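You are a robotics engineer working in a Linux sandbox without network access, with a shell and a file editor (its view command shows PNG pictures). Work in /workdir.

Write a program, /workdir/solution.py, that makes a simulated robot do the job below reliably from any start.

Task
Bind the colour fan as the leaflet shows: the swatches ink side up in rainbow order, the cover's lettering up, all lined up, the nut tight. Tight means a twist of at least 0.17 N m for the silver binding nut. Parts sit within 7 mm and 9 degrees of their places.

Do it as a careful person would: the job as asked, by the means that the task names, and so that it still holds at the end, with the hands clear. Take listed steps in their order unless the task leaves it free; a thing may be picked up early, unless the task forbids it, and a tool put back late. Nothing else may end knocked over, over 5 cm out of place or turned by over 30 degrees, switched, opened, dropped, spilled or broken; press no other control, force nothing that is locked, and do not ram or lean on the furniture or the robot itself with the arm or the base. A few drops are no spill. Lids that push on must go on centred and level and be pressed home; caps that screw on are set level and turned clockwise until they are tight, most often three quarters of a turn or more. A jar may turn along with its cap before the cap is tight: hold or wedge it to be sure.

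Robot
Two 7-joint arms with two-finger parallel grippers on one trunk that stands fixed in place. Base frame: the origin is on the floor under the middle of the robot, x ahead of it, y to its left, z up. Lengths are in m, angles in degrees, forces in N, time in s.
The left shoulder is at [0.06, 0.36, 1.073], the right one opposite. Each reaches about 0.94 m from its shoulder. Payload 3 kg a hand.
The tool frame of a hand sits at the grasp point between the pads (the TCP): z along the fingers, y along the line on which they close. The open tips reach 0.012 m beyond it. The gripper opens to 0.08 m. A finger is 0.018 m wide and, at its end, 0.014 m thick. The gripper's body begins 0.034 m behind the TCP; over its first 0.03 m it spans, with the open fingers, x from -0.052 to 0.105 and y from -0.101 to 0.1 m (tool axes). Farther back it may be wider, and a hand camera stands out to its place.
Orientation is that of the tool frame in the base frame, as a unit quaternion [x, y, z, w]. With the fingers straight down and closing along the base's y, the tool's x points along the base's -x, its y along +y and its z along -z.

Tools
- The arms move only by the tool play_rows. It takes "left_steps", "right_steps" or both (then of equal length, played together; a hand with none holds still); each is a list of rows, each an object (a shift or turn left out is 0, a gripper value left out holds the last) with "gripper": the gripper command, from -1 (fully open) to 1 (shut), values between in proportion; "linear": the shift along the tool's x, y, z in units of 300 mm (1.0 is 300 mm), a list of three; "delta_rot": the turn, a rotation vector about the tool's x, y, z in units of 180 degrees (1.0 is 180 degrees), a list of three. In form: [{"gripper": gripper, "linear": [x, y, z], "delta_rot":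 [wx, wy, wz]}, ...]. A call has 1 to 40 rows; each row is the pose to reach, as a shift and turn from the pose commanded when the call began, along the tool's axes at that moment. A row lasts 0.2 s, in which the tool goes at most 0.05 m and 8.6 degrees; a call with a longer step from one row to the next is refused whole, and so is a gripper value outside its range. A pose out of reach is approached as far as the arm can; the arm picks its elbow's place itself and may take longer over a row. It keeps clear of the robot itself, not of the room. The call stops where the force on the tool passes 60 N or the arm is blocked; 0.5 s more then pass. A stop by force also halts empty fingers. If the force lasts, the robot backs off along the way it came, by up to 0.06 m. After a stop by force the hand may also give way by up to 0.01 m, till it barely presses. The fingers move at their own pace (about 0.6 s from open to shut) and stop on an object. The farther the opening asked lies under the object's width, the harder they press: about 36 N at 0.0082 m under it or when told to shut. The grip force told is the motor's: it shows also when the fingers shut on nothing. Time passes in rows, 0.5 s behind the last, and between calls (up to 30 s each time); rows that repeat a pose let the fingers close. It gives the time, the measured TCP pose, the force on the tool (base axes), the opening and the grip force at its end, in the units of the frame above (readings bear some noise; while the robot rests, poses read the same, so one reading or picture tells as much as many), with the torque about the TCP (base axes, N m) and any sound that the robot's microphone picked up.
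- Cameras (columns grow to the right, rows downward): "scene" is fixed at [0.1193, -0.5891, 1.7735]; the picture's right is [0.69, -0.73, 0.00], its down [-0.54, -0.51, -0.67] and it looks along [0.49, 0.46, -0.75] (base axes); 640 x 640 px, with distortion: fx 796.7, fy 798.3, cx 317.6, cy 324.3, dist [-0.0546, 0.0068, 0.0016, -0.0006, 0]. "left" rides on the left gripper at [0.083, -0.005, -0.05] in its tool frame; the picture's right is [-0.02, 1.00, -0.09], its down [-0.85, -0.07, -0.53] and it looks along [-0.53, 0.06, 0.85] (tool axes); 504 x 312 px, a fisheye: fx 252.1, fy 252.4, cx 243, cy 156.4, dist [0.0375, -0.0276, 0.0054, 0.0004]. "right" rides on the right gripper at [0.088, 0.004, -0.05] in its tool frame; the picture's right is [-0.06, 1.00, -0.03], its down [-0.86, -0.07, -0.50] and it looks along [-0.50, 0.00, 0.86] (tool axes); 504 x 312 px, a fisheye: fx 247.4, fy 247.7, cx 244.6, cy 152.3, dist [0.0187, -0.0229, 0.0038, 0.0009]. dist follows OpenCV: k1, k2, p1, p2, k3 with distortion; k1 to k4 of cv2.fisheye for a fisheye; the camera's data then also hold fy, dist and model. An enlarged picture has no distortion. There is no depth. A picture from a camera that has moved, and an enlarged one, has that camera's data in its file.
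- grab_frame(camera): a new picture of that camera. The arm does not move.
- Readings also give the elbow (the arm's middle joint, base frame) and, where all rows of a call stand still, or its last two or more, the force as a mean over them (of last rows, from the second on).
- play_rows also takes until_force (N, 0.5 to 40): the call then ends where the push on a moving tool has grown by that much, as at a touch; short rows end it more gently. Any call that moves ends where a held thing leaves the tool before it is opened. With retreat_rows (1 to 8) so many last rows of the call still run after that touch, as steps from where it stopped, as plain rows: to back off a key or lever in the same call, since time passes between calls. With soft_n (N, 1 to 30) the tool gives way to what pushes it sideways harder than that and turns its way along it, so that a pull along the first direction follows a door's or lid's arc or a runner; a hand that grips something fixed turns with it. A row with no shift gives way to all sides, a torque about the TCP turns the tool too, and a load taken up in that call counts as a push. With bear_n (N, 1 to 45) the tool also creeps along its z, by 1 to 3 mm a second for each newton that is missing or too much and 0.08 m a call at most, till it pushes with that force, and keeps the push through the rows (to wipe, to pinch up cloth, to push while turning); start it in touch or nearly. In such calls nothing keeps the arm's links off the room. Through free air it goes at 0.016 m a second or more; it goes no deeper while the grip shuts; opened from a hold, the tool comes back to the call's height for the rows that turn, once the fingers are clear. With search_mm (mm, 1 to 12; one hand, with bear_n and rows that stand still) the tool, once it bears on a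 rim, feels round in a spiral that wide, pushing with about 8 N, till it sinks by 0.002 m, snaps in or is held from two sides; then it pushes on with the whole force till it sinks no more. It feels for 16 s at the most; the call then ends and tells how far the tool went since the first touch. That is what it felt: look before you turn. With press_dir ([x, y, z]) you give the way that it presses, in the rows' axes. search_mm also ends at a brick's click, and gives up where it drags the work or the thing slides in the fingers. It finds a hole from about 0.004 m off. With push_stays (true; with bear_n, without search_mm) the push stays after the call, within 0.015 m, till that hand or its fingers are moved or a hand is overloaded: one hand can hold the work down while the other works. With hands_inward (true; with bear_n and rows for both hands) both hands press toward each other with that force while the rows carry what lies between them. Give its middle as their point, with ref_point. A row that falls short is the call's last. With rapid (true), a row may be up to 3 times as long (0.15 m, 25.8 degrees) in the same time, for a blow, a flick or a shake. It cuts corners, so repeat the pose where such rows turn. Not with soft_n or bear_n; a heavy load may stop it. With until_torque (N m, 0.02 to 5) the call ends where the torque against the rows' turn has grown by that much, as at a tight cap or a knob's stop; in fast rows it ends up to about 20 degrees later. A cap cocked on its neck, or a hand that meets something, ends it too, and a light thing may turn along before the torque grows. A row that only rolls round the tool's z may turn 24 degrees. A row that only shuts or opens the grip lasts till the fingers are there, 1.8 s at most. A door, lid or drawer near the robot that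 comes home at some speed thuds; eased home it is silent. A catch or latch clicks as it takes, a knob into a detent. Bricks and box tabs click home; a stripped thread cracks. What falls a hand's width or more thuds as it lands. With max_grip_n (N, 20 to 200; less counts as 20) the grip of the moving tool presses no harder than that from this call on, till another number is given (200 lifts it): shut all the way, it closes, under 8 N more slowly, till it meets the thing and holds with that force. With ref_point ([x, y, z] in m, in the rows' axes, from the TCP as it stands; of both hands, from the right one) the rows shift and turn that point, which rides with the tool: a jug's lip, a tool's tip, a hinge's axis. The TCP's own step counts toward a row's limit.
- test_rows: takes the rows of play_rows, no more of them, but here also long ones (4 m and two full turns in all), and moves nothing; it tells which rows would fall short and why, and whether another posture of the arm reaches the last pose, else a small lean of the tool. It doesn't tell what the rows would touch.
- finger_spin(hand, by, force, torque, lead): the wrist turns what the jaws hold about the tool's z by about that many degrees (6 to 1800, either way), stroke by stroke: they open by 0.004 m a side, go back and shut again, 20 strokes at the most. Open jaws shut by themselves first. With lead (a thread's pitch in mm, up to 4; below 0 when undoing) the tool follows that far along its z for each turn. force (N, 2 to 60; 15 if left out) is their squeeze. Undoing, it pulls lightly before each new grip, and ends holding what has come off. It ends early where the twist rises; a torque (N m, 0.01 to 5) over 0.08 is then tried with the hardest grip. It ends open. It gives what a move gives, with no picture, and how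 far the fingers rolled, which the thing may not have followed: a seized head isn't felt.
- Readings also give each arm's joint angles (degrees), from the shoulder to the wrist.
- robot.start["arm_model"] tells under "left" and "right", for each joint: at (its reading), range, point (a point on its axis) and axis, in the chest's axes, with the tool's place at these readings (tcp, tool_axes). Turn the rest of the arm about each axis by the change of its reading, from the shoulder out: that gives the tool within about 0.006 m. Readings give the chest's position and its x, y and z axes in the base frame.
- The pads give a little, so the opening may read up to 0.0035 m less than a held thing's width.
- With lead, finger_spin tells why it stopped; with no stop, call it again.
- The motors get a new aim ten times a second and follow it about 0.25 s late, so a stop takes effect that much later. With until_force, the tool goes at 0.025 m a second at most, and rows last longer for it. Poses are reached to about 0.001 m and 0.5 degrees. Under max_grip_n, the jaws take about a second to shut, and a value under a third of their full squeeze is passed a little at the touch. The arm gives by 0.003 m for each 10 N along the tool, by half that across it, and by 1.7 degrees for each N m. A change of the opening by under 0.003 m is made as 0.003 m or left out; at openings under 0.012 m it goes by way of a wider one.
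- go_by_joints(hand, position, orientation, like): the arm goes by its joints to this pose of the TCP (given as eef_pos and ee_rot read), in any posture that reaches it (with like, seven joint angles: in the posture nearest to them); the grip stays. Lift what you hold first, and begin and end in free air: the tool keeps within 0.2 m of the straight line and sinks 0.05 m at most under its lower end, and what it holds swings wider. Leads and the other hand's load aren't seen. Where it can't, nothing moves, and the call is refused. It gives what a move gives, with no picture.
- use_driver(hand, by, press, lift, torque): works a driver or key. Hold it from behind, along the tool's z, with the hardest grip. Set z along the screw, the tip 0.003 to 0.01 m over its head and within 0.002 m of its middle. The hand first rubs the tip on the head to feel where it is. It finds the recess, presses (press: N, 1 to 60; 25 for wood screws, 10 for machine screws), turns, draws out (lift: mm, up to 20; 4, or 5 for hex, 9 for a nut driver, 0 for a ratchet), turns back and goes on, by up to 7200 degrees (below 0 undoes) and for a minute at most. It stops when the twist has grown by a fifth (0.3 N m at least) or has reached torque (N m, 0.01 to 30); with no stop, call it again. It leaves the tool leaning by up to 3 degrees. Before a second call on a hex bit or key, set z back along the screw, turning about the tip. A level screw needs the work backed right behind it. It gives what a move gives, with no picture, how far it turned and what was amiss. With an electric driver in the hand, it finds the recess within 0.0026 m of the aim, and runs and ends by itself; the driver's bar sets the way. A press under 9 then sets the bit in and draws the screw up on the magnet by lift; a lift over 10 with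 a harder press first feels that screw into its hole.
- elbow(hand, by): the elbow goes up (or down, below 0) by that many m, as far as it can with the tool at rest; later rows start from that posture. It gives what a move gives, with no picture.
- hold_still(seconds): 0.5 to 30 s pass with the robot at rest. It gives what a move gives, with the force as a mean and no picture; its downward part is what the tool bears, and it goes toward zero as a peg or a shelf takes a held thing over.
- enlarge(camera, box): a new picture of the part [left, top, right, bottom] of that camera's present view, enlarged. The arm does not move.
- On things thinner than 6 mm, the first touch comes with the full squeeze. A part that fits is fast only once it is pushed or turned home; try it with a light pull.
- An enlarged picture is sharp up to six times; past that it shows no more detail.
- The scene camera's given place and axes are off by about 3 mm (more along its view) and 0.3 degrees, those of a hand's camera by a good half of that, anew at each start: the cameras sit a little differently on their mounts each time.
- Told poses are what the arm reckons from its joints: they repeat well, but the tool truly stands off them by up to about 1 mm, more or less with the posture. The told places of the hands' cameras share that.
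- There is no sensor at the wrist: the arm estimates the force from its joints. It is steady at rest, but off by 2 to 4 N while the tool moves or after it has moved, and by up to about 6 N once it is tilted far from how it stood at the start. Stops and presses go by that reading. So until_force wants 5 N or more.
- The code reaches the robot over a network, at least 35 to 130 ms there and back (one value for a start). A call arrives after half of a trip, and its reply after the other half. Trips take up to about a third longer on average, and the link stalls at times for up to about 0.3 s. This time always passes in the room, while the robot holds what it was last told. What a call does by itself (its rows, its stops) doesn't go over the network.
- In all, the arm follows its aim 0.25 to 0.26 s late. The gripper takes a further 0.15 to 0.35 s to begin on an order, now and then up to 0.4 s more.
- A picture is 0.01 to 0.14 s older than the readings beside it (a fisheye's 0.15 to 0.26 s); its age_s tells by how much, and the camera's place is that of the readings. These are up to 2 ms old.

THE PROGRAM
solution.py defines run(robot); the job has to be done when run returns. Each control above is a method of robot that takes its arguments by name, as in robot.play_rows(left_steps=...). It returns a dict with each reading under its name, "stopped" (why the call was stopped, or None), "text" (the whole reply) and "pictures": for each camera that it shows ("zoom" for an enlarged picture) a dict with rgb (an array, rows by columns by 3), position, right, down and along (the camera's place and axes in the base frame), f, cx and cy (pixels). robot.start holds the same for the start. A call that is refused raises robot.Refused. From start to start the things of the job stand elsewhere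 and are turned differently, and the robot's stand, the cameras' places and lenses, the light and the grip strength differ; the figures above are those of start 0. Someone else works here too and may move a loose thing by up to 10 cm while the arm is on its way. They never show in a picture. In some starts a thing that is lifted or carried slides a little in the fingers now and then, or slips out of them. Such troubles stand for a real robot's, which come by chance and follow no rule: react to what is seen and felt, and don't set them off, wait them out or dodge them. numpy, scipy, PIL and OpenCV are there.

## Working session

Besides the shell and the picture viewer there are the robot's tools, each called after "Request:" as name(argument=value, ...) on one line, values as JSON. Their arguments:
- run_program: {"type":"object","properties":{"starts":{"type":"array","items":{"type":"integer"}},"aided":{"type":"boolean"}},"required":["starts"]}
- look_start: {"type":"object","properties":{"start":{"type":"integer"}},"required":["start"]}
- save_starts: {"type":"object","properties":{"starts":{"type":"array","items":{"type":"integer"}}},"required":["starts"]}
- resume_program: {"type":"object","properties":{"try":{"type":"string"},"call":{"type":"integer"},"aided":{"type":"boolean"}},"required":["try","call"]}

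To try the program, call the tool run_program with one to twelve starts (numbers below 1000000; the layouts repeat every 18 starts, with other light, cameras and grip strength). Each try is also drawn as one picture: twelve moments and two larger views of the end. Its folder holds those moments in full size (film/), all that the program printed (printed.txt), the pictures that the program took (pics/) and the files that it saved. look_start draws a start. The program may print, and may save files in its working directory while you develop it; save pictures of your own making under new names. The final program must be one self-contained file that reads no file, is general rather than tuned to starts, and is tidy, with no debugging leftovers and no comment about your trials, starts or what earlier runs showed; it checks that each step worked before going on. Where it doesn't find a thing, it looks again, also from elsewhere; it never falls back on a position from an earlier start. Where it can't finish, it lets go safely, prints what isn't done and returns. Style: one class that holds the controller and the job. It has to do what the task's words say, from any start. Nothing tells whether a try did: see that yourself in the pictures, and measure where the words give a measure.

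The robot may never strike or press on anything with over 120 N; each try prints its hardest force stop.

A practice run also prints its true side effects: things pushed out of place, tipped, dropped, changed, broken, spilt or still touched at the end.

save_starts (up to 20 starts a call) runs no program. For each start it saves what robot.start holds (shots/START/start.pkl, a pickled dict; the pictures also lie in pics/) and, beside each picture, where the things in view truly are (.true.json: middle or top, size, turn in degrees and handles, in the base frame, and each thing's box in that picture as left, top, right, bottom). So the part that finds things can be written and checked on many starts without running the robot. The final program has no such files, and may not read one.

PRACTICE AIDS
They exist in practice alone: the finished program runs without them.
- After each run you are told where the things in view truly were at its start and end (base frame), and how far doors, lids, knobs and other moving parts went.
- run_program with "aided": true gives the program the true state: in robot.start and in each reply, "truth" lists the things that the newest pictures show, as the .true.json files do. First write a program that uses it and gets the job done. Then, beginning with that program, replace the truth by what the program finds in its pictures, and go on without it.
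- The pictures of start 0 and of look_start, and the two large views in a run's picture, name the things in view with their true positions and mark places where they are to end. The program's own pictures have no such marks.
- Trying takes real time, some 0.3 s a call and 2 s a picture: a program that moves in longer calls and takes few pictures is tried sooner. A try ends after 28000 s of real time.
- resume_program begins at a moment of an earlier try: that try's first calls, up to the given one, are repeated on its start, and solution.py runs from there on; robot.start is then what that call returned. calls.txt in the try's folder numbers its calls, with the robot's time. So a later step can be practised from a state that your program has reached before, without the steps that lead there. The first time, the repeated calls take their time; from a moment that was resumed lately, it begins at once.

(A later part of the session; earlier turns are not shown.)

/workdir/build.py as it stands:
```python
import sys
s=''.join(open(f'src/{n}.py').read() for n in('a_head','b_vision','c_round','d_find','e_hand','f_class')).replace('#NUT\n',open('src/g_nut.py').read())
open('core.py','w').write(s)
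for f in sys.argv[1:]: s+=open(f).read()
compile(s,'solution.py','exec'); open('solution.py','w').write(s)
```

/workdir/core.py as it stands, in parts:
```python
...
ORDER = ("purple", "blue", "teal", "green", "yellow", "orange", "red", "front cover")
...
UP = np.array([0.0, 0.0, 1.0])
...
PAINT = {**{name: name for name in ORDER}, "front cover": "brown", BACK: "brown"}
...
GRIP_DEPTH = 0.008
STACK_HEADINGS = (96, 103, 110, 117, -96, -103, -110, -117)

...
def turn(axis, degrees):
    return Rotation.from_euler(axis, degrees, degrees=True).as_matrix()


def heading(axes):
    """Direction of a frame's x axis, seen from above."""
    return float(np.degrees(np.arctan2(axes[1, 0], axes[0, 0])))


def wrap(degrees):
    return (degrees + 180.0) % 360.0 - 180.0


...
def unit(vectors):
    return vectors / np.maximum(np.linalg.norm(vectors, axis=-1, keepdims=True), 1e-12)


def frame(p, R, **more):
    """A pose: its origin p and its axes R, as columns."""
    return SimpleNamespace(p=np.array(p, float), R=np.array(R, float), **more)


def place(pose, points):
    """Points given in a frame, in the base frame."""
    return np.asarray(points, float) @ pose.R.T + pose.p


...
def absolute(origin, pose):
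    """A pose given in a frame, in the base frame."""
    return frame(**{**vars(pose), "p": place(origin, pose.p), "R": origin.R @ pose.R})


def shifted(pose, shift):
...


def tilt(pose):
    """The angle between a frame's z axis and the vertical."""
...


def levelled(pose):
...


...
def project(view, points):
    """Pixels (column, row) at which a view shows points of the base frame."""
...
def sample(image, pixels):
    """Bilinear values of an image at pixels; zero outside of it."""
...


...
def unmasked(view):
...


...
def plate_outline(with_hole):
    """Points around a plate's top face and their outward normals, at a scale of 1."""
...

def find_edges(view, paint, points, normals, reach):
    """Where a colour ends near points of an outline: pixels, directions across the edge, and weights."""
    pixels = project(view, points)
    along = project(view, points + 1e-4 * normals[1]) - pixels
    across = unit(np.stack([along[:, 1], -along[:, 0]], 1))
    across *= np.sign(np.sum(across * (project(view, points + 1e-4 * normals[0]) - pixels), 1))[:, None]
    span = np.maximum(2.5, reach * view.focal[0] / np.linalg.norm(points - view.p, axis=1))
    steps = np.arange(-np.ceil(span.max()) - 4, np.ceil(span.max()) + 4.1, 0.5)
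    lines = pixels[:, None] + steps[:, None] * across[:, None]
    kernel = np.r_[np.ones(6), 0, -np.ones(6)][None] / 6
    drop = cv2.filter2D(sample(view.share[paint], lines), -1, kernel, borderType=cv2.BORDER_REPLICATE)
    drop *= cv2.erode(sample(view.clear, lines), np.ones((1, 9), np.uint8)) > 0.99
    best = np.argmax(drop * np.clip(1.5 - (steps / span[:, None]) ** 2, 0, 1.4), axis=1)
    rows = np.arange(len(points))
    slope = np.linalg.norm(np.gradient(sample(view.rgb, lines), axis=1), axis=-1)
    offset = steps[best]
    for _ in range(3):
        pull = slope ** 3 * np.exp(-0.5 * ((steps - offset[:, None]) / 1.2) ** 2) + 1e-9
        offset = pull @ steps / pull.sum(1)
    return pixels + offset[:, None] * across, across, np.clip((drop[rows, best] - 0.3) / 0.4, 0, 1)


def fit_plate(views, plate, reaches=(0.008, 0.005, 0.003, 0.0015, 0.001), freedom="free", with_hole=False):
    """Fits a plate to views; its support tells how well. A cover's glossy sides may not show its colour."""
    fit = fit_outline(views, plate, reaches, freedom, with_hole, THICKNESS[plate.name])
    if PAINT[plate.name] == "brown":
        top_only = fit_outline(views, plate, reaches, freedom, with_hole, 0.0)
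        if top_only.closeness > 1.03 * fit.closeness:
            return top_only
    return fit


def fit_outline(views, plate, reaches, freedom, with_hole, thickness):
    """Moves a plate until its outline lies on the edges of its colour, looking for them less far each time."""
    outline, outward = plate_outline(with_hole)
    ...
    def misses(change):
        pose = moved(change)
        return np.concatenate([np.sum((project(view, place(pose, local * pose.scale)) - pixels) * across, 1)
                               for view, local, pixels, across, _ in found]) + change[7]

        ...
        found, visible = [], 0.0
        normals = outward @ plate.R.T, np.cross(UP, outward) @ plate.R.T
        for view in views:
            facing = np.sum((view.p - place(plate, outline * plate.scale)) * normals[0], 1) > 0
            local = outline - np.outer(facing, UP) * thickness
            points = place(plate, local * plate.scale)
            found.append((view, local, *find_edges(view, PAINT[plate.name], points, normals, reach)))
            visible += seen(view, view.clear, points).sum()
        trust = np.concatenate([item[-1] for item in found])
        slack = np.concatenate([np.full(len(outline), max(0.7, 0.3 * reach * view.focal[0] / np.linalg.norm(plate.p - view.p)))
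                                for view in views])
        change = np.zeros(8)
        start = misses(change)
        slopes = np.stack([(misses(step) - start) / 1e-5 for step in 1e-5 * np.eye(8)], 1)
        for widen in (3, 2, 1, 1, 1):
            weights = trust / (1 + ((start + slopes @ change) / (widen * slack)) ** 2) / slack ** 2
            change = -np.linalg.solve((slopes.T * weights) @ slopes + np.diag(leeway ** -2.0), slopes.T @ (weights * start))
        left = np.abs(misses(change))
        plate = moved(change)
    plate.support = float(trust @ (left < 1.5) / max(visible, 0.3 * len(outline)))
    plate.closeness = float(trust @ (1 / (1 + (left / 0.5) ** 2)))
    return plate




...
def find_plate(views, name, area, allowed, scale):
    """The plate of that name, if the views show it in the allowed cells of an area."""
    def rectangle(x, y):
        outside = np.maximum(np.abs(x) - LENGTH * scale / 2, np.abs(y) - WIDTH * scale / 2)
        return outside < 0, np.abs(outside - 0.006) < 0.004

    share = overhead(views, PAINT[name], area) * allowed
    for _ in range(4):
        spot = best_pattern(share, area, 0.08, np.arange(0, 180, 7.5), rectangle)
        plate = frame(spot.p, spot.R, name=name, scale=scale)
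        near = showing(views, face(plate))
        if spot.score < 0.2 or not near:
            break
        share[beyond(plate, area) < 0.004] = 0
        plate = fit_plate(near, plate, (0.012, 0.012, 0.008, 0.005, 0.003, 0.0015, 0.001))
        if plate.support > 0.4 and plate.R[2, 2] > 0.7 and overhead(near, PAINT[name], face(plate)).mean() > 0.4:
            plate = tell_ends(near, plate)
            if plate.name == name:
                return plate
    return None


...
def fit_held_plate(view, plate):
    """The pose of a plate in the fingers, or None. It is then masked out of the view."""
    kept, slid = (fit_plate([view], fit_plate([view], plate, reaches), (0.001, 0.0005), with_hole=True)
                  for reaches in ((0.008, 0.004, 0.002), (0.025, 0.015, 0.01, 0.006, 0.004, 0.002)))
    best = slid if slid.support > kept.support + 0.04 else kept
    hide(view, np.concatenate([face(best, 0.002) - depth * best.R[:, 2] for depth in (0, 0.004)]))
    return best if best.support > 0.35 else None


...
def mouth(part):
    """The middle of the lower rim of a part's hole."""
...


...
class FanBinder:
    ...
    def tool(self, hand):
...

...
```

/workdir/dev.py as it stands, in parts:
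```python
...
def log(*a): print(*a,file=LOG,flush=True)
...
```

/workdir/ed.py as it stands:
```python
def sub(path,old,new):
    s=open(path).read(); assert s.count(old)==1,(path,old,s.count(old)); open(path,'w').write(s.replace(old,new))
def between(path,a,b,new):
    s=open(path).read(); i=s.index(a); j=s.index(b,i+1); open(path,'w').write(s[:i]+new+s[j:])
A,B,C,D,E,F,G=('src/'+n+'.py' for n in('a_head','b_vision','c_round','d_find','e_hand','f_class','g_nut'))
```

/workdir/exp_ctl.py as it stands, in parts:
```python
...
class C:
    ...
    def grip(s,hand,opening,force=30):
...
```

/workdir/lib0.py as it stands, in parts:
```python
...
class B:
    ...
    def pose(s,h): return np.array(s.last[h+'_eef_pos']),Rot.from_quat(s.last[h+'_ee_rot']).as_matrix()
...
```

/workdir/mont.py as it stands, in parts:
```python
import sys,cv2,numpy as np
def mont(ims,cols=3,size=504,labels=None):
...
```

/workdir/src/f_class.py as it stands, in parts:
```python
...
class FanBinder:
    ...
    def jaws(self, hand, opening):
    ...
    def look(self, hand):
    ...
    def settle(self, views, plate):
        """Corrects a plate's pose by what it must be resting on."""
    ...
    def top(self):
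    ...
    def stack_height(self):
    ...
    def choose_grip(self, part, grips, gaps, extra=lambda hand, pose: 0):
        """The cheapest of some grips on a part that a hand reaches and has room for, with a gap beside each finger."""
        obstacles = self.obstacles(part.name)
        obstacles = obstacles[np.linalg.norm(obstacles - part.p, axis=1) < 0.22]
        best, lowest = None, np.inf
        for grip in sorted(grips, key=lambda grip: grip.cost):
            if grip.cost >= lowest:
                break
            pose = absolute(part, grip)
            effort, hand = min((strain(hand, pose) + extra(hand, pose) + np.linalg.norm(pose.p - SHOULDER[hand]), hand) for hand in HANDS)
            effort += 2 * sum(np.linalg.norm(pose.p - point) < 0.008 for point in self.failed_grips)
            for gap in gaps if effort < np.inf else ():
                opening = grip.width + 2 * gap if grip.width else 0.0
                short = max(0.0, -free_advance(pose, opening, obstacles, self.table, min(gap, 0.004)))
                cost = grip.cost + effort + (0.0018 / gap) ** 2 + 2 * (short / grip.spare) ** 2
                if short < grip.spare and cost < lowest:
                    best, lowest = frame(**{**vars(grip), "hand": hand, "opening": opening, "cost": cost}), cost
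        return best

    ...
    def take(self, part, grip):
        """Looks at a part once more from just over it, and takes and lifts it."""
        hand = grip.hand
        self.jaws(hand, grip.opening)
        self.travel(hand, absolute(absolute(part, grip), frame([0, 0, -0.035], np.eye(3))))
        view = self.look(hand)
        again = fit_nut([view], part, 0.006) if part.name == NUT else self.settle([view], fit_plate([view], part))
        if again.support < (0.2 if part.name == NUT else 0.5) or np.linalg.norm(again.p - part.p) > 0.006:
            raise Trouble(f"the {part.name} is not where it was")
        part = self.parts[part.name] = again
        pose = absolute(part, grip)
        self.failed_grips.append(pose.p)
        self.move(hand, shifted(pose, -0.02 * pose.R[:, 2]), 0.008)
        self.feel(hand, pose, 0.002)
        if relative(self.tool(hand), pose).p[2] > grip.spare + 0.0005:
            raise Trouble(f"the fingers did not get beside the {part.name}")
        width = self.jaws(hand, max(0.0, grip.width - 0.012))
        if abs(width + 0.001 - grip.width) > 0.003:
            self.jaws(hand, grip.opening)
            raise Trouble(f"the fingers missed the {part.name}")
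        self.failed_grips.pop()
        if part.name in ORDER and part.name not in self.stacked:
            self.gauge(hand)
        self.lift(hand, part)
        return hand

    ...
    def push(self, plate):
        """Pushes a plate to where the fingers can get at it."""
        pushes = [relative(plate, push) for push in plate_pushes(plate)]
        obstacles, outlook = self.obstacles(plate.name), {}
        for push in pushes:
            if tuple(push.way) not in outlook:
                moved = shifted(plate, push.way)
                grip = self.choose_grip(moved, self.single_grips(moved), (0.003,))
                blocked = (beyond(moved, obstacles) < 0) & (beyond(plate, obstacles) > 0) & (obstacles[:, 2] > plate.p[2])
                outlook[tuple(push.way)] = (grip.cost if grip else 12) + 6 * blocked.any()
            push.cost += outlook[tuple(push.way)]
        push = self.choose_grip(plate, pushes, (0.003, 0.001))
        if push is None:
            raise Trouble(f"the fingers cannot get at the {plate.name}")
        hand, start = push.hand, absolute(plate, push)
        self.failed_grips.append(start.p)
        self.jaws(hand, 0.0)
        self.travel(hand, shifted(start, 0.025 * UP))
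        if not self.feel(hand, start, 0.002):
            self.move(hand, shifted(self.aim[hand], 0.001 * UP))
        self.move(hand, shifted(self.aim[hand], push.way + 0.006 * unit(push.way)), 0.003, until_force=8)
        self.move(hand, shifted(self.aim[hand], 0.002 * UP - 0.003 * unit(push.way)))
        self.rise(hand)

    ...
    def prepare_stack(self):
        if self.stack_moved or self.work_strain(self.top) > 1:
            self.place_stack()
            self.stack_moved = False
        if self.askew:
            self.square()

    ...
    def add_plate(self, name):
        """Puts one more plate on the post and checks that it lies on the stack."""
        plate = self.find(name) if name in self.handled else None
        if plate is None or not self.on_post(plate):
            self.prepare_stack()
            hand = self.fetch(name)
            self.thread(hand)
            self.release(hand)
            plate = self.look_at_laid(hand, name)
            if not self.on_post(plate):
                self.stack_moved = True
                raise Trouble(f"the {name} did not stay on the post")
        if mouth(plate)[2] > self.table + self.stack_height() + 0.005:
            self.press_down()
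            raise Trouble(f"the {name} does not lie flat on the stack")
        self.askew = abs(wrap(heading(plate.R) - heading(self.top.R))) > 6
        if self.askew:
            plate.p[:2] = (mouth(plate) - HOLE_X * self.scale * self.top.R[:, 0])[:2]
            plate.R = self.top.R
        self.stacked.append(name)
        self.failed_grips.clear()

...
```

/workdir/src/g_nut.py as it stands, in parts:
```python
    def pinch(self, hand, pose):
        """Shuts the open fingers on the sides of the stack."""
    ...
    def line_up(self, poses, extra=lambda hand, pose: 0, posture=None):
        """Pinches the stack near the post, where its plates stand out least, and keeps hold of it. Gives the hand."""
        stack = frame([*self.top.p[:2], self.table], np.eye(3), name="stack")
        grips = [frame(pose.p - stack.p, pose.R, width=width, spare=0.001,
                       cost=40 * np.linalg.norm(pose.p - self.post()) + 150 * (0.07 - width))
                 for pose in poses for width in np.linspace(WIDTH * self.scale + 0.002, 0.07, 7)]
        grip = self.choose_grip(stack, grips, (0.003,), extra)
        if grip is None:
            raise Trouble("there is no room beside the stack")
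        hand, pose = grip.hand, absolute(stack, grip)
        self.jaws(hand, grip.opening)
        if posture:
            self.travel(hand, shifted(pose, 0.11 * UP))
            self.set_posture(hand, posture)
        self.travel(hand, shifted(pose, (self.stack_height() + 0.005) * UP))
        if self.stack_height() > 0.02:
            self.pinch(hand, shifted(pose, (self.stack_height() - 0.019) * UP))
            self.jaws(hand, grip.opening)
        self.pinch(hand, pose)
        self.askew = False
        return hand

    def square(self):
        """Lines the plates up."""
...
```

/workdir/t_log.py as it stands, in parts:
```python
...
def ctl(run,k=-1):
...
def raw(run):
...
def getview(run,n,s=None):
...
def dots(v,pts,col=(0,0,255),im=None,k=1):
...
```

Request:
run_program(starts=[54,56,57,59,62,64], aided=true)

```text
start 54: the program ran to its end; ended at 735 s after 521 calls; force stops 0; side effects: none; picture: runs/037_start54/film.png
truly, at the start (base frame, m): fan back cover middle [0.602, -0.249, 0.761], turned 33.0 degrees; purple swatch middle [0.76, -0.17, 0.753], turned -4.0 degrees; blue swatch middle [0.731, -0.387, 0.753], turned 177.0 degrees; teal swatch middle [0.747, -0.247, 0.753], turned 177.0 degrees; green swatch middle [0.751, 0.374, 0.753], turned -164.0 degrees; yellow swatch middle [0.74, 0.298, 0.753], turned -3.0 degrees; orange swatch middle [0.734, 0.154, 0.753], turned -11.0 degrees; red swatch middle [0.737, -0.312, 0.753], turned 170.0 degrees; fan front cover middle [0.739, 0.225, 0.753], turned -1.0 degrees; silver binding nut middle [0.721, 0.056, 0.747], turned -83.0 degrees; drying rack middle [0.749, -0.28, 0.744], turned -96.0 degrees; drying rack middle [0.747, 0.262, 0.744], turned -94.0 degrees
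truly, at the end (base frame, m): fan back cover middle [0.575, -0.142, 0.761], turned -82.0 degrees; purple swatch middle [0.575, -0.142, 0.748], turned -82.0 degrees; blue swatch middle [0.575, -0.142, 0.751], turned -82.0 degrees; teal swatch middle [0.575, -0.142, 0.754], turned -82.0 degrees; green swatch middle [0.575, -0.142, 0.758], turned -82.0 degrees; yellow swatch middle [0.575, -0.142, 0.761], turned -82.0 degrees; orange swatch middle [0.575, -0.142, 0.764], turned -82.0 degrees; red swatch middle [0.575, -0.142, 0.767], turned -81.0 degrees; fan front cover middle [0.575, -0.142, 0.77], turned -81.0 degrees; silver binding nut middle [0.569, -0.097, 0.781], turned 38.0 degrees

start 56: the program ran to its end; ended at 229 s after 93 calls; force stops 0; side effects: none; picture: runs/037_start56/film.png
truly, at the start (base frame, m): fan back cover middle [0.808, -0.012, 0.767], turned -63.0 degrees; purple swatch middle [0.777, -0.39, 0.76], turned 23.0 degrees; blue swatch middle [0.762, -0.323, 0.76], turned -173.0 degrees; teal swatch middle [0.817, 0.273, 0.76], turned 11.0 degrees; green swatch middle [0.728, -0.182, 0.76], turned -175.0 degrees; yellow swatch middle [0.827, 0.135, 0.76], turned -179.0 degrees; orange swatch middle [0.74, -0.257, 0.76], turned 14.0 degrees; red swatch middle [0.818, 0.348, 0.76], turned 175.0 degrees; fan front cover middle [0.824, 0.204, 0.761], turned -167.0 degrees; silver binding nut middle [0.705, -0.019, 0.753], turned -38.0 degrees; drying rack middle [0.826, 0.241, 0.752], turned -85.0 degrees; drying rack middle [0.754, -0.289, 0.752], turned -76.0 degrees
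truly, at the end (base frame, m): fan back cover middle [0.808, -0.012, 0.767], turned -63.0 degrees; purple swatch middle [0.777, -0.39, 0.76], turned 23.0 degrees; blue swatch middle [0.762, -0.323, 0.76], turned -173.0 degrees; teal swatch middle [0.817, 0.273, 0.76], turned 11.0 degrees; green swatch middle [0.728, -0.182, 0.76], turned -175.0 degrees; yellow swatch middle [0.827, 0.135, 0.76], turned -179.0 degrees; orange swatch middle [0.74, -0.257, 0.76], turned 14.0 degrees; red swatch middle [0.818, 0.348, 0.76], turned 175.0 degrees; fan front cover middle [0.824, 0.204, 0.761], turned -167.0 degrees; silver binding nut middle [0.705, -0.019, 0.753], turned -38.0 degrees; drying rack middle [0.826, 0.241, 0.752], turned -85.0 degrees; colour fan leaflet middle [1.037, -0.049, 0.872], turned -92.0 degrees; drying rack middle [0.754, -0.289, 0.752], turned -76.0 degrees
Stopped because the back cover is not where it was. Not done: placing the back cover, adding the purple, adding the blue, adding the teal, adding the green, adding the yellow, adding the orange, adding the red, adding the front cover, binding the fan with the nut.

start 57: the program ran to its end; ended at 378 s after 232 calls; force stops 0; side effects: none; picture: runs/037_start57/film.png
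truly, at the start (base frame, m): fan back cover middle [0.865, 0.008, 0.761], turned 69.0 degrees; purple swatch middle [0.73, 0.226, 0.756], turned -176.0 degrees; blue swatch middle [0.737, 0.155, 0.756], turned 18.0 degrees; teal swatch middle [0.742, 0.073, 0.756], turned -139.0 degrees; green swatch middle [0.724, 0.298, 0.756], turned -1.0 degrees; yellow swatch middle [0.664, -0.179, 0.756], turned -171.0 degrees; orange swatch middle [0.694, -0.398, 0.756], turned -173.0 degrees; red swatch middle [0.687, -0.323, 0.756], turned -2.0 degrees; fan front cover middle [0.681, -0.25, 0.757], turned -178.0 degrees; silver binding nut middle [0.739, -0.049, 0.748], turned -25.0 degrees; drying rack middle [0.686, -0.288, 0.748], turned -82.0 degrees; drying rack middle [0.74, 0.189, 0.748], turned -86.0 degrees
truly, at the end (base frame, m): fan back cover middle [0.658, -0.009, 0.761], turned -70.0 degrees; purple swatch middle [0.658, -0.008, 0.75], turned -70.0 degrees; blue swatch middle [0.653, -0.01, 0.753], turned -76.0 degrees; teal swatch middle [0.654, -0.01, 0.755], turned -76.0 degrees; green swatch middle [0.655, -0.01, 0.758], turned -75.0 degrees; yellow swatch middle [0.664, -0.179, 0.756], turned -171.0 degrees; orange swatch middle [0.694, -0.398, 0.756], turned -173.0 degrees; red swatch middle [0.687, -0.323, 0.756], turned -2.0 degrees; fan front cover middle [0.681, -0.25, 0.757], turned -178.0 degrees; silver binding nut middle [0.739, -0.049, 0.748], turned -25.0 degrees; drying rack middle [0.686, -0.288, 0.748], turned -82.0 degrees; drying rack middle [0.741, 0.187, 0.748], turned -86.0 degrees; colour fan leaflet middle [1.055, -0.142, 0.881], turned -91.0 degrees
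Stopped because the yellow is not where it was. Not done: adding the yellow, adding the orange, adding the red, adding the front cover, binding the fan with the nut.

start 59: the program ran to its end; ended at 717 s after 538 calls; force stops 0; side effects: none; picture: runs/037_start59/film.png
truly, at the start (base frame, m): fan back cover middle [0.602, -0.078, 0.757], turned -84.0 degrees; purple swatch middle [0.698, 0.205, 0.75], turned -3.0 degrees; blue swatch middle [0.628, -0.308, 0.75], turned -3.0 degrees; teal swatch middle [0.7, 0.131, 0.75], turned 5.0 degrees; green swatch middle [0.696, 0.275, 0.75], turned -5.0 degrees; yellow swatch middle [0.634, -0.239, 0.75], turned -9.0 degrees; orange swatch middle [0.625, -0.379, 0.75], turned 13.0 degrees; red swatch middle [0.703, 0.07, 0.75], turned 10.0 degrees; fan front cover middle [0.624, -0.451, 0.75], turned 5.0 degrees; silver binding nut middle [0.812, -0.331, 0.743], turned 121.0 degrees; drying rack middle [0.704, 0.171, 0.741], turned -88.0 degrees; drying rack middle [0.635, -0.345, 0.741], turned -93.0 degrees; colour fan leaflet middle [0.948, 0.01, 0.869], turned -92.0 degrees
truly, at the end (base frame, m): fan back cover middle [0.601, -0.073, 0.757], turned -86.0 degrees; purple swatch middle [0.601, -0.073, 0.744], turned -86.0 degrees; blue swatch middle [0.601, -0.073, 0.748], turned -86.0 degrees; teal swatch middle [0.601, -0.073, 0.751], turned -86.0 degrees; green swatch middle [0.601, -0.073, 0.754], turned -86.0 degrees; yellow swatch middle [0.601, -0.073, 0.757], turned -86.0 degrees; orange swatch middle [0.601, -0.073, 0.76], turned -86.0 degrees; red swatch middle [0.6, -0.073, 0.763], turned -87.0 degrees; fan front cover middle [0.6, -0.073, 0.766], turned -87.0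 degrees; silver binding nut middle [0.598, -0.028, 0.777], turned 112.0 degrees; drying rack middle [0.634, -0.344, 0.741], turned -93.0 degrees

start 62: the program ran to its end; ended at 800 s after 532 calls; force stops 0; side effects: none; picture: runs/037_start62/film.png
truly, at the start (base frame, m): fan back cover middle [0.635, 0.196, 0.76], turned -35.0 degrees; purple swatch middle [0.802, 0.298, 0.755], turned 168.0 degrees; blue swatch middle [0.763, 0.153, 0.755], turned 157.0 degrees; teal swatch middle [0.825, 0.369, 0.755], turned 165.0 degrees; green swatch middle [0.83, -0.269, 0.755], turned -168.0 degrees; yellow swatch middle [0.783, -0.042, 0.755], turned -171.0 degrees; orange swatch middle [0.815, -0.196, 0.755], turned 16.0 degrees; red swatch middle [0.779, 0.218, 0.755], turned -11.0 degrees; fan front cover middle [0.803, -0.123, 0.755], turned 172.0 degrees; silver binding nut middle [0.64, -0.315, 0.747], turned 98.0 degrees; drying rack middle [0.797, 0.258, 0.746], turned -106.0 degrees
truly, at the end (base frame, m): fan back cover middle [0.63, 0.096, 0.76], turned 82.0 degrees; purple swatch middle [0.63, 0.095, 0.748], turned 82.0 degrees; blue swatch middle [0.63, 0.097, 0.751], turned 82.0 degrees; teal swatch middle [0.63, 0.097, 0.754], turned 82.0 degrees; green swatch middle [0.63, 0.096, 0.757], turned 82.0 degrees; yellow swatch middle [0.63, 0.096, 0.759], turned 82.0 degrees; orange swatch middle [0.63, 0.095, 0.762], turned 82.0 degrees; red swatch middle [0.63, 0.095, 0.765], turned 82.0 degrees; fan front cover middle [0.63, 0.095, 0.768], turned 82.0 degrees; silver binding nut middle [0.624, 0.055, 0.779], turned 9.0 degrees

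start 64: the program ran to its end; ended at 730 s after 488 calls; force stops 0; side effects: none; picture: runs/037_start64/film.png
truly, at the start (base frame, m): fan back cover middle [0.748, 0.01, 0.767], turned -31.0 degrees; purple swatch middle [0.803, 0.202, 0.76], turned 156.0 degrees; blue swatch middle [0.767, -0.162, 0.76], turned 163.0 degrees; teal swatch middle [0.88, 0.413, 0.76], turned 171.0 degrees; green swatch middle [0.855, 0.35, 0.76], turned 158.0 degrees; yellow swatch middle [0.767, -0.229, 0.76], turned 170.0 degrees; orange swatch middle [0.755, -0.377, 0.76], turned -11.0 degrees; red swatch middle [0.763, -0.306, 0.76], turned 180.0 degrees; fan front cover middle [0.832, 0.273, 0.761], turned 170.0 degrees; silver binding nut middle [0.772, 0.13, 0.754], turned -36.0 degrees; drying rack middle [0.77, -0.271, 0.752], turned -94.0 degrees
truly, at the end (base frame, m): fan back cover middle [0.682, 0.008, 0.767], turned 73.0 degrees; purple swatch middle [0.683, 0.008, 0.755], turned 73.0 degrees; blue swatch middle [0.683, 0.008, 0.758], turned 73.0 degrees; teal swatch middle [0.683, 0.008, 0.761], turned 73.0 degrees; green swatch middle [0.683, 0.007, 0.764], turned 73.0 degrees; yellow swatch middle [0.683, 0.007, 0.767], turned 73.0 degrees; orange swatch middle [0.683, 0.007, 0.77], turned 73.0 degrees; red swatch middle [0.681, 0.008, 0.773], turned 75.0 degrees; fan front cover middle [0.681, 0.008, 0.777], turned 75.0 degrees; silver binding nut middle [0.669, -0.036, 0.788], turned -169.0 degrees
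```

```bash
cd /workdir; cat > rep.sh <<'E'
for d in runs/$1_start*; do echo "== $d"; head -1 $d/printed.txt | cut -c1-100; grep -E "SURVEY|^TRUE|TROUBLE|^END|CRASH|SOUND|Error|PUSH|SQUARE|PRESS_DOWN|nut_gap|SHORT|SUNK|comes_along|SAVED [0-9]* red" $d/log.txt | sed "s/\['back cover.*'\(.*\)'\]/\1/; s/{'left.*}//; s/\(\.[0-9]\{4\}\)[0-9]*/\1/g; s/^ *//" | cut -c1-110 | head -${2:-16} | tr '\n' '|'; echo " putdowns $(grep -c PUT_DOWN $d/log.txt) sights $(grep -c 'sight_post' $d/log.txt)"; done
E
bash rep.sh 037 12; grep -E "find ->|choose_grip" runs/037_start56/log.txt | head -4 | cut -c1-150;  grep -E "find ->|choose_grip" runs/037_start57/log.txt | tail -4 | cut -c1-150
```

```text
== runs/037_start54
SURVEY 0.7376 1.0229  []|TRUE 0.738 1.0333|SAVED 295 red 1.027|SUNK [2.6]|TROUBLE tighten the front cover turned along with the nut # 468 v 100|nut_gap -> 0.0015 v104 |END 734.7 1769 23 front cover| putdowns 1 sights 9
== runs/037_start56
Stopped because the back cover is not where it was. Not done: placing the back cover, adding the pur
SURVEY 0.7444 0.9737  []|TRUE 0.744 0.9833|TROUBLE take the back cover is not where it was # 30 v 8|TROUBLE take the back cover is not where it was # 39 v 10|TROUBLE take the back cover is not where it was # 48 v 12|TROUBLE take the back cover is not where it was # 57 v 14|TROUBLE take the back cover is not where it was # 66 v 16|TROUBLE take the back cover is not where it was # 75 v 18|TROUBLE take the back cover is not where it was # 84 v 20|TROUBLE take the back cover is not where it was # 93 v 22|CRASH Traceback (most recent call last):|if s.reading['clock']-s.t0>1150 or s.troubles>7: raise SystemError('cut off')| putdowns 0 sights 0
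== runs/037_start57
Stopped because the yellow is not where it was. Not done: adding the yellow, adding the orange, addi
SURVEY 0.7403 0.9365  []|TRUE 0.74 0.9333|TROUBLE take the yellow is not where it was # 177 v 44|TROUBLE take the yellow is not where it was # 186 v 46|TROUBLE take the yellow is not where it was # 193 v 48|TROUBLE take the yellow is not where it was # 202 v 50|TROUBLE take the yellow is not where it was # 209 v 52|TROUBLE take the yellow is not where it was # 216 v 54|TROUBLE take the yellow is not where it was # 223 v 56|TROUBLE take the yellow is not where it was # 232 v 58|CRASH Traceback (most recent call last):|if s.reading['clock']-s.t0>1150 or s.troubles>7: raise SystemError('cut off')| putdowns 1 sights 4
== runs/037_start59
SURVEY 0.734 1.0137  []|TRUE 0.734 1.0166|TROUBLE thread the purple slipped out of the fingers # 39 v 10|PUSH <purple[648.2 -39.5 737.1] h105.5 t0.0 sup=1 mis=0.0096>|SAVED 297 red 1.022|TROUBLE thread the front cover slipped out of the fingers # 311 v 76|SUNK [3.0]|nut_gap -> 0.0001 v103 |END 716.5 1963 24 front cover| putdowns 1 sights 9
== runs/037_start62
SURVEY 0.7388 0.9380  []|TRUE 0.738 0.9500|TROUBLE take the back cover slipped out of the fingers # 36 v 8|SQUARE|SAVED 306 red 0.949|SUNK [3.2]|nut_gap -> 0.0001 v101 |END 800.3 1741 23 front cover| putdowns 2 sights 9
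== runs/037_start64
SURVEY 0.7444 1.0140  []|TRUE 0.744 1.0250|SAVED 295 red 1.026|fan_comes_along -> True v92 |SUNK [0.9]|nut_gap -> 0.0004 v96 |END 729.7 2005 22 front cover| putdowns 2 sights 9
 find -> <back cover[806.6 -12.4 752.3] h117.3 t0.0 sup=0.954 mis=0.00932> v7 true [0.808, -0.012, 0.767] 117.0 0
 choose_grip -> <[43.3 0.4 35.3] h-135.0 t12.0 cos=3 ope=0.0238 left> v7 
 find -> <back cover[806.7 -12.1 752.3] h117.3 t0.0 sup=0.952 mis=0.0112> v9 true [0.808, -0.012, 0.767] 117.0 0
 choose_grip -> <[43.3 0.4 35.3] h-135.0 t12.0 cos=3 ope=0.0238 left> v9 
  find -> <yellow[663.5 -178.7 757.4] h8.7 t0.0 sup=0.903 mis=0.000897> v55 true [0.664, -0.179, 0.756] 9.0 0
  choose_grip -> <[-8.2 0.0 4.0] h0.0 t0.0 cos=0.901 ope=0.0453 right> v55 
  find -> <yellow[663.6 -178.8 757.4] h8.7 t0.0 sup=0.898 mis=0.000287> v57 true [0.664, -0.179, 0.756] 9.0 0
  choose_grip -> <[-8.2 0.0 4.0] h0.0 t0.0 cos=0.901 ope=0.0453 right> v57 
```

```bash
cd /workdir && cat > t_sh.py <<'E'
from t_log import *
from mont import mont
ims=[]
for run,n,name in (('037_start56',8,'back cover'),('037_start57',58,'yellow'),('037_start54',100,'front cover')):
    s=ctl(run); v=getview(run,n,s); part=s.parts[name]
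    f=fit_plate([v],part); a=s.settle([v],f)
    print(f.support,(f.p-part.p)*1e3,tilt(f),a.support,(a.p-part.p)*1e3,getattr(a,'misfit',0),heading(a.R))
    dots(v,place(part,plate_outline(0)[0]*s.scale),(0,255,0)); dots(v,place(a,plate_outline(0)[0]*s.scale))
    ims+=[v.im,np.uint8(255*v.share[PAINT[name]]*(0.3+0.7*v.clear))]
cv2.imwrite('view/m.png',mont(ims[::2]+ims[1::2],3,400))
E
python3 t_sh.py; grep REL runs/037_start54/log.txt | cut -c8-30,70- | tr '\n' '|'
```

```text
0.4748342037200928 [ 1.59014202 -0.31144275  2.86336583] 2.940831085373461 0.48088687658309937 [-8.39699183e-01  1.47975743e+00 -6.47315535e-09] 0.022990068322834678 117.16033566524116
0.3872523307800293 [0.61568696 0.09503715 1.05796916] 3.6746897734859787 0.39558520913124084 [ 1.57916982e-01 -9.06335318e-02  1.02251541e-09] 0.004605115099799217 8.743280516808147
0.7751140594482422 [1.56631398 0.26256172 2.60970971] 0.2361112406212269 0.7675374150276184 [ 2.42430741e+00 -2.85081148e+00  6.04660766e-09] 0.027387547519425404 98.96170109576826
nut 92.0 cover -6.0 [0. 0.04|nut 133.0 cover -4.0 [0-0.24|nut 133.0 cover -4.0 [00.16|nut 126.0 cover -4.0 [0.34|nut 120.0 cover -4.0 [0.34|nut 120.0 cover -4.0 [00.53|nut 119.0 cover -4.0 [0 0.73|nut 130.0 cover 0.0 [0.-0.07|nut 131.0 cover 1.0 [0.-0.14|nut 124.0 cover 1.0 [0.0.05|nut 119.0 cover 0.0 [0.0.53|nut 119.0 cover 0.0 [0.0.38|nut 120.0 cover 1.0 [0..8|nut 120.0 cover 1.0 [0.-0.01|
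```

View /workdir/view/m.png

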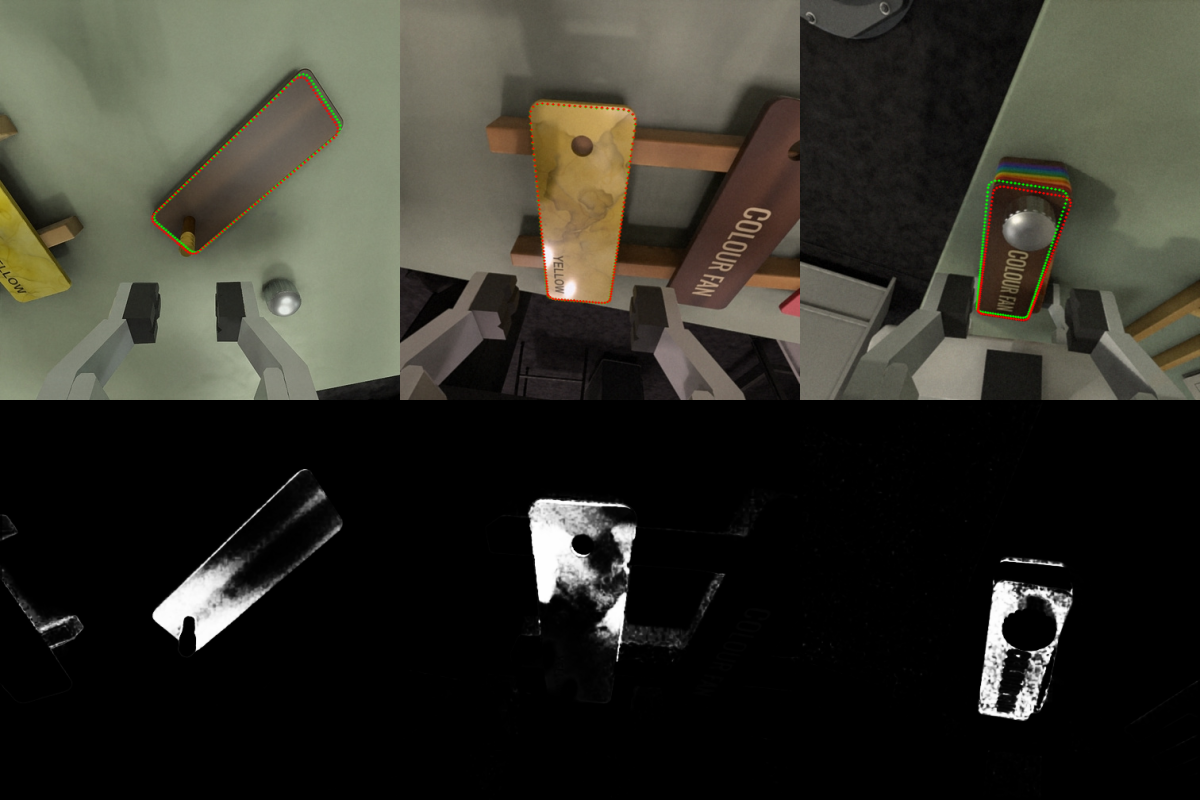

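```bash
cd /workdir && grep -E "look_at_laid|sight_post" runs/037_start57/log.txt | cut -c1-130 | head -5; cp core.py core_old.py; cat > e.py <<'E'
from ed import *
between(B,'def find_edges','def fit_plate','''def find_edges(view, paint, points, normals, reach):
    """Where a colour ends near points of an outline; within a short reach any sharp edge will do, as glare hides colours.

    Gives pixels, directions across the edge, their weights, and the weights by the colour alone.
    """
    def fall(values, width):
        kernel = np.r_[np.ones(width), 0, -np.ones(width)][None] / width
        return cv2.filter2D(values, -1, kernel, borderType=cv2.BORDER_REPLICATE)

    pixels = project(view, points)
    along = project(view, points + 1e-4 * normals[1]) - pixels
    across = unit(np.stack([along[:, 1], -along[:, 0]], 1))
    across *= np.sign(np.sum(across * (project(view, points + 1e-4 * normals[0]) - pixels), 1))[:, None]
    span = np.maximum(2.5, reach * view.focal[0] / np.linalg.norm(points - view.p, axis=1))
    steps = np.arange(-np.ceil(span.max()) - 4, np.ceil(span.max()) + 4.1, 0.5)
    lines = pixels[:, None] + steps[:, None] * across[:, None]
    rgb = sample(view.rgb, lines)
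    clear = cv2.erode(sample(view.clear, lines), np.ones((1, 9), np.uint8)) > 0.99
    strength = drop = fall(sample(view.share[paint], lines), 6) * clear
    if reach <= 0.003:
        contrast = np.linalg.norm(fall(np.log(rgb + 20), 5), axis=-1)
        strength = np.maximum(drop, 0.8 * contrast / (contrast + 0.1) * clear)
    best = np.argmax(strength * np.clip(1.5 - (steps / span[:, None]) ** 2, 0, 1.4), axis=1)
    rows = np.arange(len(points))
    slope = np.linalg.norm(np.gradient(rgb, axis=1), axis=-1)
    offset = steps[best]
    for _ in range(3):
        pull = slope ** 3 * np.exp(-0.5 * ((steps - offset[:, None]) / 1.2) ** 2) + 1e-9
        offset = pull @ steps / pull.sum(1)
    weights = np.clip((np.array([strength, drop])[:, rows, best] - 0.35) / 0.25, 0, 1)
    return pixels + offset[:, None] * across, across, *weights


''')
sub(B,'for view, local, pixels, across, _ in found','for view, local, pixels, across, *_ in found')
sub(B,'trust = np.concatenate([item[-1] for item in found])','trust, coloured = np.concatenate([item[-2:] for item in found], axis=1)')
sub(B,'''    plate.support = float(trust @ (left < 1.5) / max''','''    plate.support = float(min(trust @ (left < 1.5), 4 * coloured @ (left < 1.5)) / max''')
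E
python3 e.py; python3 build.py; cat > t_sup.py <<'E'
import re,sys,glob
from t_log import *
import core_old as old
rng=np.random.default_rng(0)
R={k:[] for k in('take','held','false','dheld','dtake')}
for d in sorted(glob.glob('runs/03[37]_*')):
    run=d[5:]; L=open(d+'/log.txt').read().split('\n'); s=ctl(run); RAW=raw(run)
    for l in L:
        m=re.search(r'find -> <([a-z ]+)\[(.*?)\] h(\S+) t0.0 .*> v(\d+)',l)
        if m and m[1]!='nut' and int(m[4])+1 in RAW and (RAW[int(m[4])+1][3].p-np.array(m[2].split(),float)/1e3)[2]<0.075 and np.linalg.norm((RAW[int(m[4])+1][3].p-np.array(m[2].split(),float)/1e3)[:2])<0.06:
            p=frame(np.array(m[2].split(),float)/1e3,turn('z',float(m[3])),name=m[1],scale=s.scale); v=getview(run,int(m[4])+1,s)
            a,b=old.fit_plate([v],p),fit_plate([v],p); R['take'].append((a.support,b.support)); R['dtake'].append([1e3*np.linalg.norm(x.p-p.p) for x in(a,b)])
            q=shifted(p,turn('z',rng.uniform(0,360))[:,0]*rng.uniform(.015,.06)); a,b=old.fit_plate([v],q),fit_plate([v],q)
            R['false'].append([x.support*(np.linalg.norm(x.p-q.p)<0.007) for x in(a,b)])
    for n in [n for n in RAW if RAW[n][6] and RAW[n][6].name in ORDER][::4]:
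        v=getview(run,n,s); p=absolute(v.tool,v.held); a=old.fit_held_plate(unmasked(v) if 0 else frame(**{**vars(v),'clear':v.clear.copy()}),p); b=fit_held_plate(v,p)
        R['held'].append((a.support,b.support)); R['dheld'].append(np.abs((mouth(a)-mouth(b))@v.tool.R)*1e3)
for k,x in R.items(): print(k,len(x)); print(np.percentile(x,[0,3,10,50,90,97,100],axis=0).T.round(2))
E
python3 t_sup.py
```

```text
  sight_post -> [644.2 30.3 782.3] v14 <back cover[658.3 -8.4 748.9] h110.0 t0.0 sup=0.875>[644.2 30.2 748.9]
 look_at_laid -> <purple[657.9 -8.3 750.6] h109.8 t0.0 sup=0.992 mis=0.0109> v17 
  sight_post -> [644.0 30.6 782.3] v22 <purple[658.0 -8.5 752.0] h109.9 t0.0 sup=0.777>[644.1 30.1 752.0]
 look_at_laid -> <blue[654.4 -9.0 753.4] h105.6 t0.0 sup=1 mis=0.00879> v25 
  sight_post -> [644.3 30.1 781.7] v30 <blue[655.2 -9.9 754.4] h105.8 t0.0 sup=0.915>[644.0 29.6 754.4]
take 122
[[0.37 0.39 0.47 0.97 1.   1.   1.  ]
 [0.74 0.87 0.93 0.99 1.   1.   1.01]]
held 137
[[0.55 0.67 0.76 0.91 0.98 0.98 1.  ]
 [0.78 0.85 0.88 0.97 0.99 1.   1.01]]
false 122
[[0.   0.   0.   0.   0.14 0.53 0.77]
 [0.   0.   0.   0.   0.26 0.6  0.76]]
dheld 137
[[0.   0.   0.   0.   0.01 0.02 0.13]
 [0.   0.   0.   0.   0.02 0.03 0.09]
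 [0.   0.   0.   0.   0.02 0.04 0.08]]
dtake 122
[[0.26 0.45 0.61 1.53 3.79 4.68 5.62]
 [0.26 0.45 0.61 1.49 3.76 4.75 5.67]]
```

```bash
cd /workdir && cat > e.py <<'E'
from ed import *
sub(D,'best.support > 0.35','best.support > 0.55')
sub(D,'plate.support > 0.4 and','plate.support > 0.5 and')
sub(F,'''        view = self.look(hand)
        again =''','''        view = self.look(hand)
        self.failed_grips.append(absolute(part, grip))
        again =''')
sub(F,'''        self.failed_grips.append(pose.p)
''','')
sub(F,'else 0.5) or np.linalg.norm(again.p - part.p) > 0.006','else 0.6) or np.linalg.norm(again.p - part.p) > 0.006')
sub(F,'self.failed_grips.append(start.p)','self.failed_grips.append(start)')
sub(F,'''            effort += 2 * sum(np.linalg.norm(pose.p - point) < 0.008 for point in self.failed_grips)
''','''            effort += 2 * sum(np.linalg.norm(pose.p - failed.p) < 0.008 and pose.R[:, 1] @ failed.R[:, 1] > 0.8
                              for failed in self.failed_grips)
''')
sub(F,'self.askew = False','self.skew = 0.0')
sub(G,'self.askew = False','self.skew = 0.0')
sub(F,'''        if self.askew:
            self.square()''','''        if abs(self.skew) > MAX_SKEW:
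            self.square()''')
between(F,'        self.askew = abs','        self.stacked.append','''        self.skew += wrap(heading(plate.R) - heading(self.top.R))
        if abs(self.skew) > MAX_SKEW:
            hole, plate.R = mouth(plate), turn("z", -self.skew) @ levelled(plate).R
            plate.p[:2] += (hole - mouth(plate))[:2]
''')
sub(A,'STACK_HEADINGS =','# A plate that lies more degrees than this off the back cover is lined up at once.\nMAX_SKEW = 7\nSTACK_HEADINGS =')
between(G,'        if self.stack_height() > 0.02:','        self.pinch(hand, pose)\n        self.skew','''        for height in (0, self.stack_height() - 0.019) if self.stack_height() > 0.02 else ():
            self.pinch(hand, shifted(pose, height * UP))
            self.jaws(hand, grip.opening)
''')
E
python3 e.py; python3 build.py; cat t_plan.py | head -30; sed -n '/def line_up/,/def square/p' src/g_nut.py
```

```text
import pickle,sys,time
from core import *
from mont import mont
class Off(FanBinder):
    def __init__(s,n):
        s.D=pickle.load(open(f'data/{n}.pkl','rb'))
        st={f'{h}_{k}':v for h in HANDS for k,v in (('eef_pos',[0.4,0.5*SIDE[h],1]),('ee_rot',[0,1,0,0]))}
        super().__init__(SimpleNamespace(start=st))
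    def rise(s,*a): pass
    def calibrate(s,*a): pass
    def sweep(s,hand,*a):
        return [make_view(c,frame(c['position'],np.stack([c[k] for k in ('right','down','along')],1)),frame(*p),0.08,s.area[::3,::3][s.bare[::3,::3]]) for h,p,c in s.D['survey'] if h==hand]
if __name__=='__main__':
  ims=[]
  for n in range(108,126):
    s=Off(n); s.survey(); top=levelled(s.top); t=time.process_time()
    spot=s.choose_spot(top,(96,103,110,117,-96,-103,-110,-117),lambda p:3*s.work_strain(p)**2); room=s.room(BACK)
    print(n%18,np.round(top.p[:2],2),round(heading(top.R)),'->',np.round(spot.p[:2],3),round(heading(spot.R)),'strain %.2f cramp %.3f t %.1f'%(s.work_strain(spot),s.cramp(room,spot),time.process_time()-t),[k for k in (BACK,*ORDER,NUT) if k not in s.parts])
    def line_up(self, poses, extra=lambda hand, pose: 0, posture=None):
        """Pinches the stack near the post, where its plates stand out least, and keeps hold of it. Gives the hand."""
        stack = frame([*self.top.p[:2], self.table], np.eye(3), name="stack")
        grips = [frame(pose.p - stack.p, pose.R, width=width, spare=0.001,
                       cost=40 * np.linalg.norm(pose.p - self.post()) + 150 * (0.07 - width))
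                 for pose in poses for width in np.linspace(WIDTH * self.scale + 0.002, 0.07, 7)]
        grip = self.choose_grip(stack, grips, (0.003,), extra)
        if grip is None:
            raise Trouble("there is no room beside the stack")
        hand, pose = grip.hand, absolute(stack, grip)
        self.jaws(hand, grip.opening)
        if posture:
            self.travel(hand, shifted(pose, 0.11 * UP))
            self.set_posture(hand, posture)
        self.travel(hand, shifted(pose, (self.stack_height() + 0.005) * UP))
        for height in (0, self.stack_height() - 0.019) if self.stack_height() > 0.02 else ():
            self.pinch(hand, shifted(pose, height * UP))
            self.jaws(hand, grip.opening)
        self.pinch(hand, pose)
        self.skew = 0.0
        return hand

    def square(self):
```

```bash
cd /workdir && sed -i 's/    def calibrate(s,\*a): pass/    def calibrate(s,*a): pass\n    def touch_table(s): pass/' t_plan.py && python3 t_plan.py | cut -c1-100; python3 build.py dev.py
```

```text
0 [ 0.61 -0.25] -148 -> [ 0.586 -0.153] 110 strain 0.09 cramp 0.000 t 0.9 []
1 [ 0.6  -0.11] 116 -> [ 0.586 -0.117] 103 strain 0.00 cramp 0.000 t 0.6 []
2 [ 0.81 -0.01] 117 -> [0.667 0.045] -110 strain 0.06 cramp 0.000 t 1.2 []
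3 [0.86 0.01] -111 -> [0.658 0.   ] 110 strain 0.00 cramp 0.000 t 1.5 []
4 [0.62 0.21] 54 -> [0.595 0.135] -110 strain 0.00 cramp 0.000 t 0.9 []
5 [ 0.6  -0.08] 96 -> [ 0.604 -0.081] 103 strain 0.00 cramp 0.000 t 0.6 []
6 [ 0.72 -0.15] 144 -> [ 0.64  -0.081] 110 strain 0.00 cramp 0.000 t 1.0 []
7 [0.76 0.08] -97 -> [0.595 0.   ] 110 strain 0.00 cramp 0.000 t 1.1 []
8 [0.64 0.2 ] 145 -> [0.622 0.108] -110 strain 0.06 cramp 0.000 t 0.8 []
9 [0.68 0.27] 105 -> [0.64  0.081] -110 strain 0.00 cramp 0.000 t 1.5 []
10 [0.75 0.01] 149 -> [0.685 0.009] -110 strain 0.00 cramp 0.000 t 0.9 []
11 [0.62 0.06] 87 -> [0.64  0.072] -110 strain 0.00 cramp 0.086 t 0.6 []
12 [ 0.63 -0.17] -130 -> [ 0.604 -0.126] 110 strain 0.00 cramp 0.000 t 0.8 []
13 [0.76 0.02] -139 -> [0.685 0.009] -110 strain 0.03 cramp 0.000 t 1.0 []
14 [0.73 0.2 ] 20 -> [0.649 0.063] -110 strain 0.00 cramp 0.000 t 1.4 []
15 [0.68 0.28] 96 -> [0.667 0.054] 103 strain 0.31 cramp 2.300 t 6.7 []
16 [ 0.77 -0.09] -118 -> [ 0.685 -0.009] 110 strain 0.00 cramp 0.000 t 1.1 []
17 [ 0.73 -0.07] 81 -> [ 0.694 -0.009] 110 strain 0.21 cramp 0.083 t 1.2 []
```

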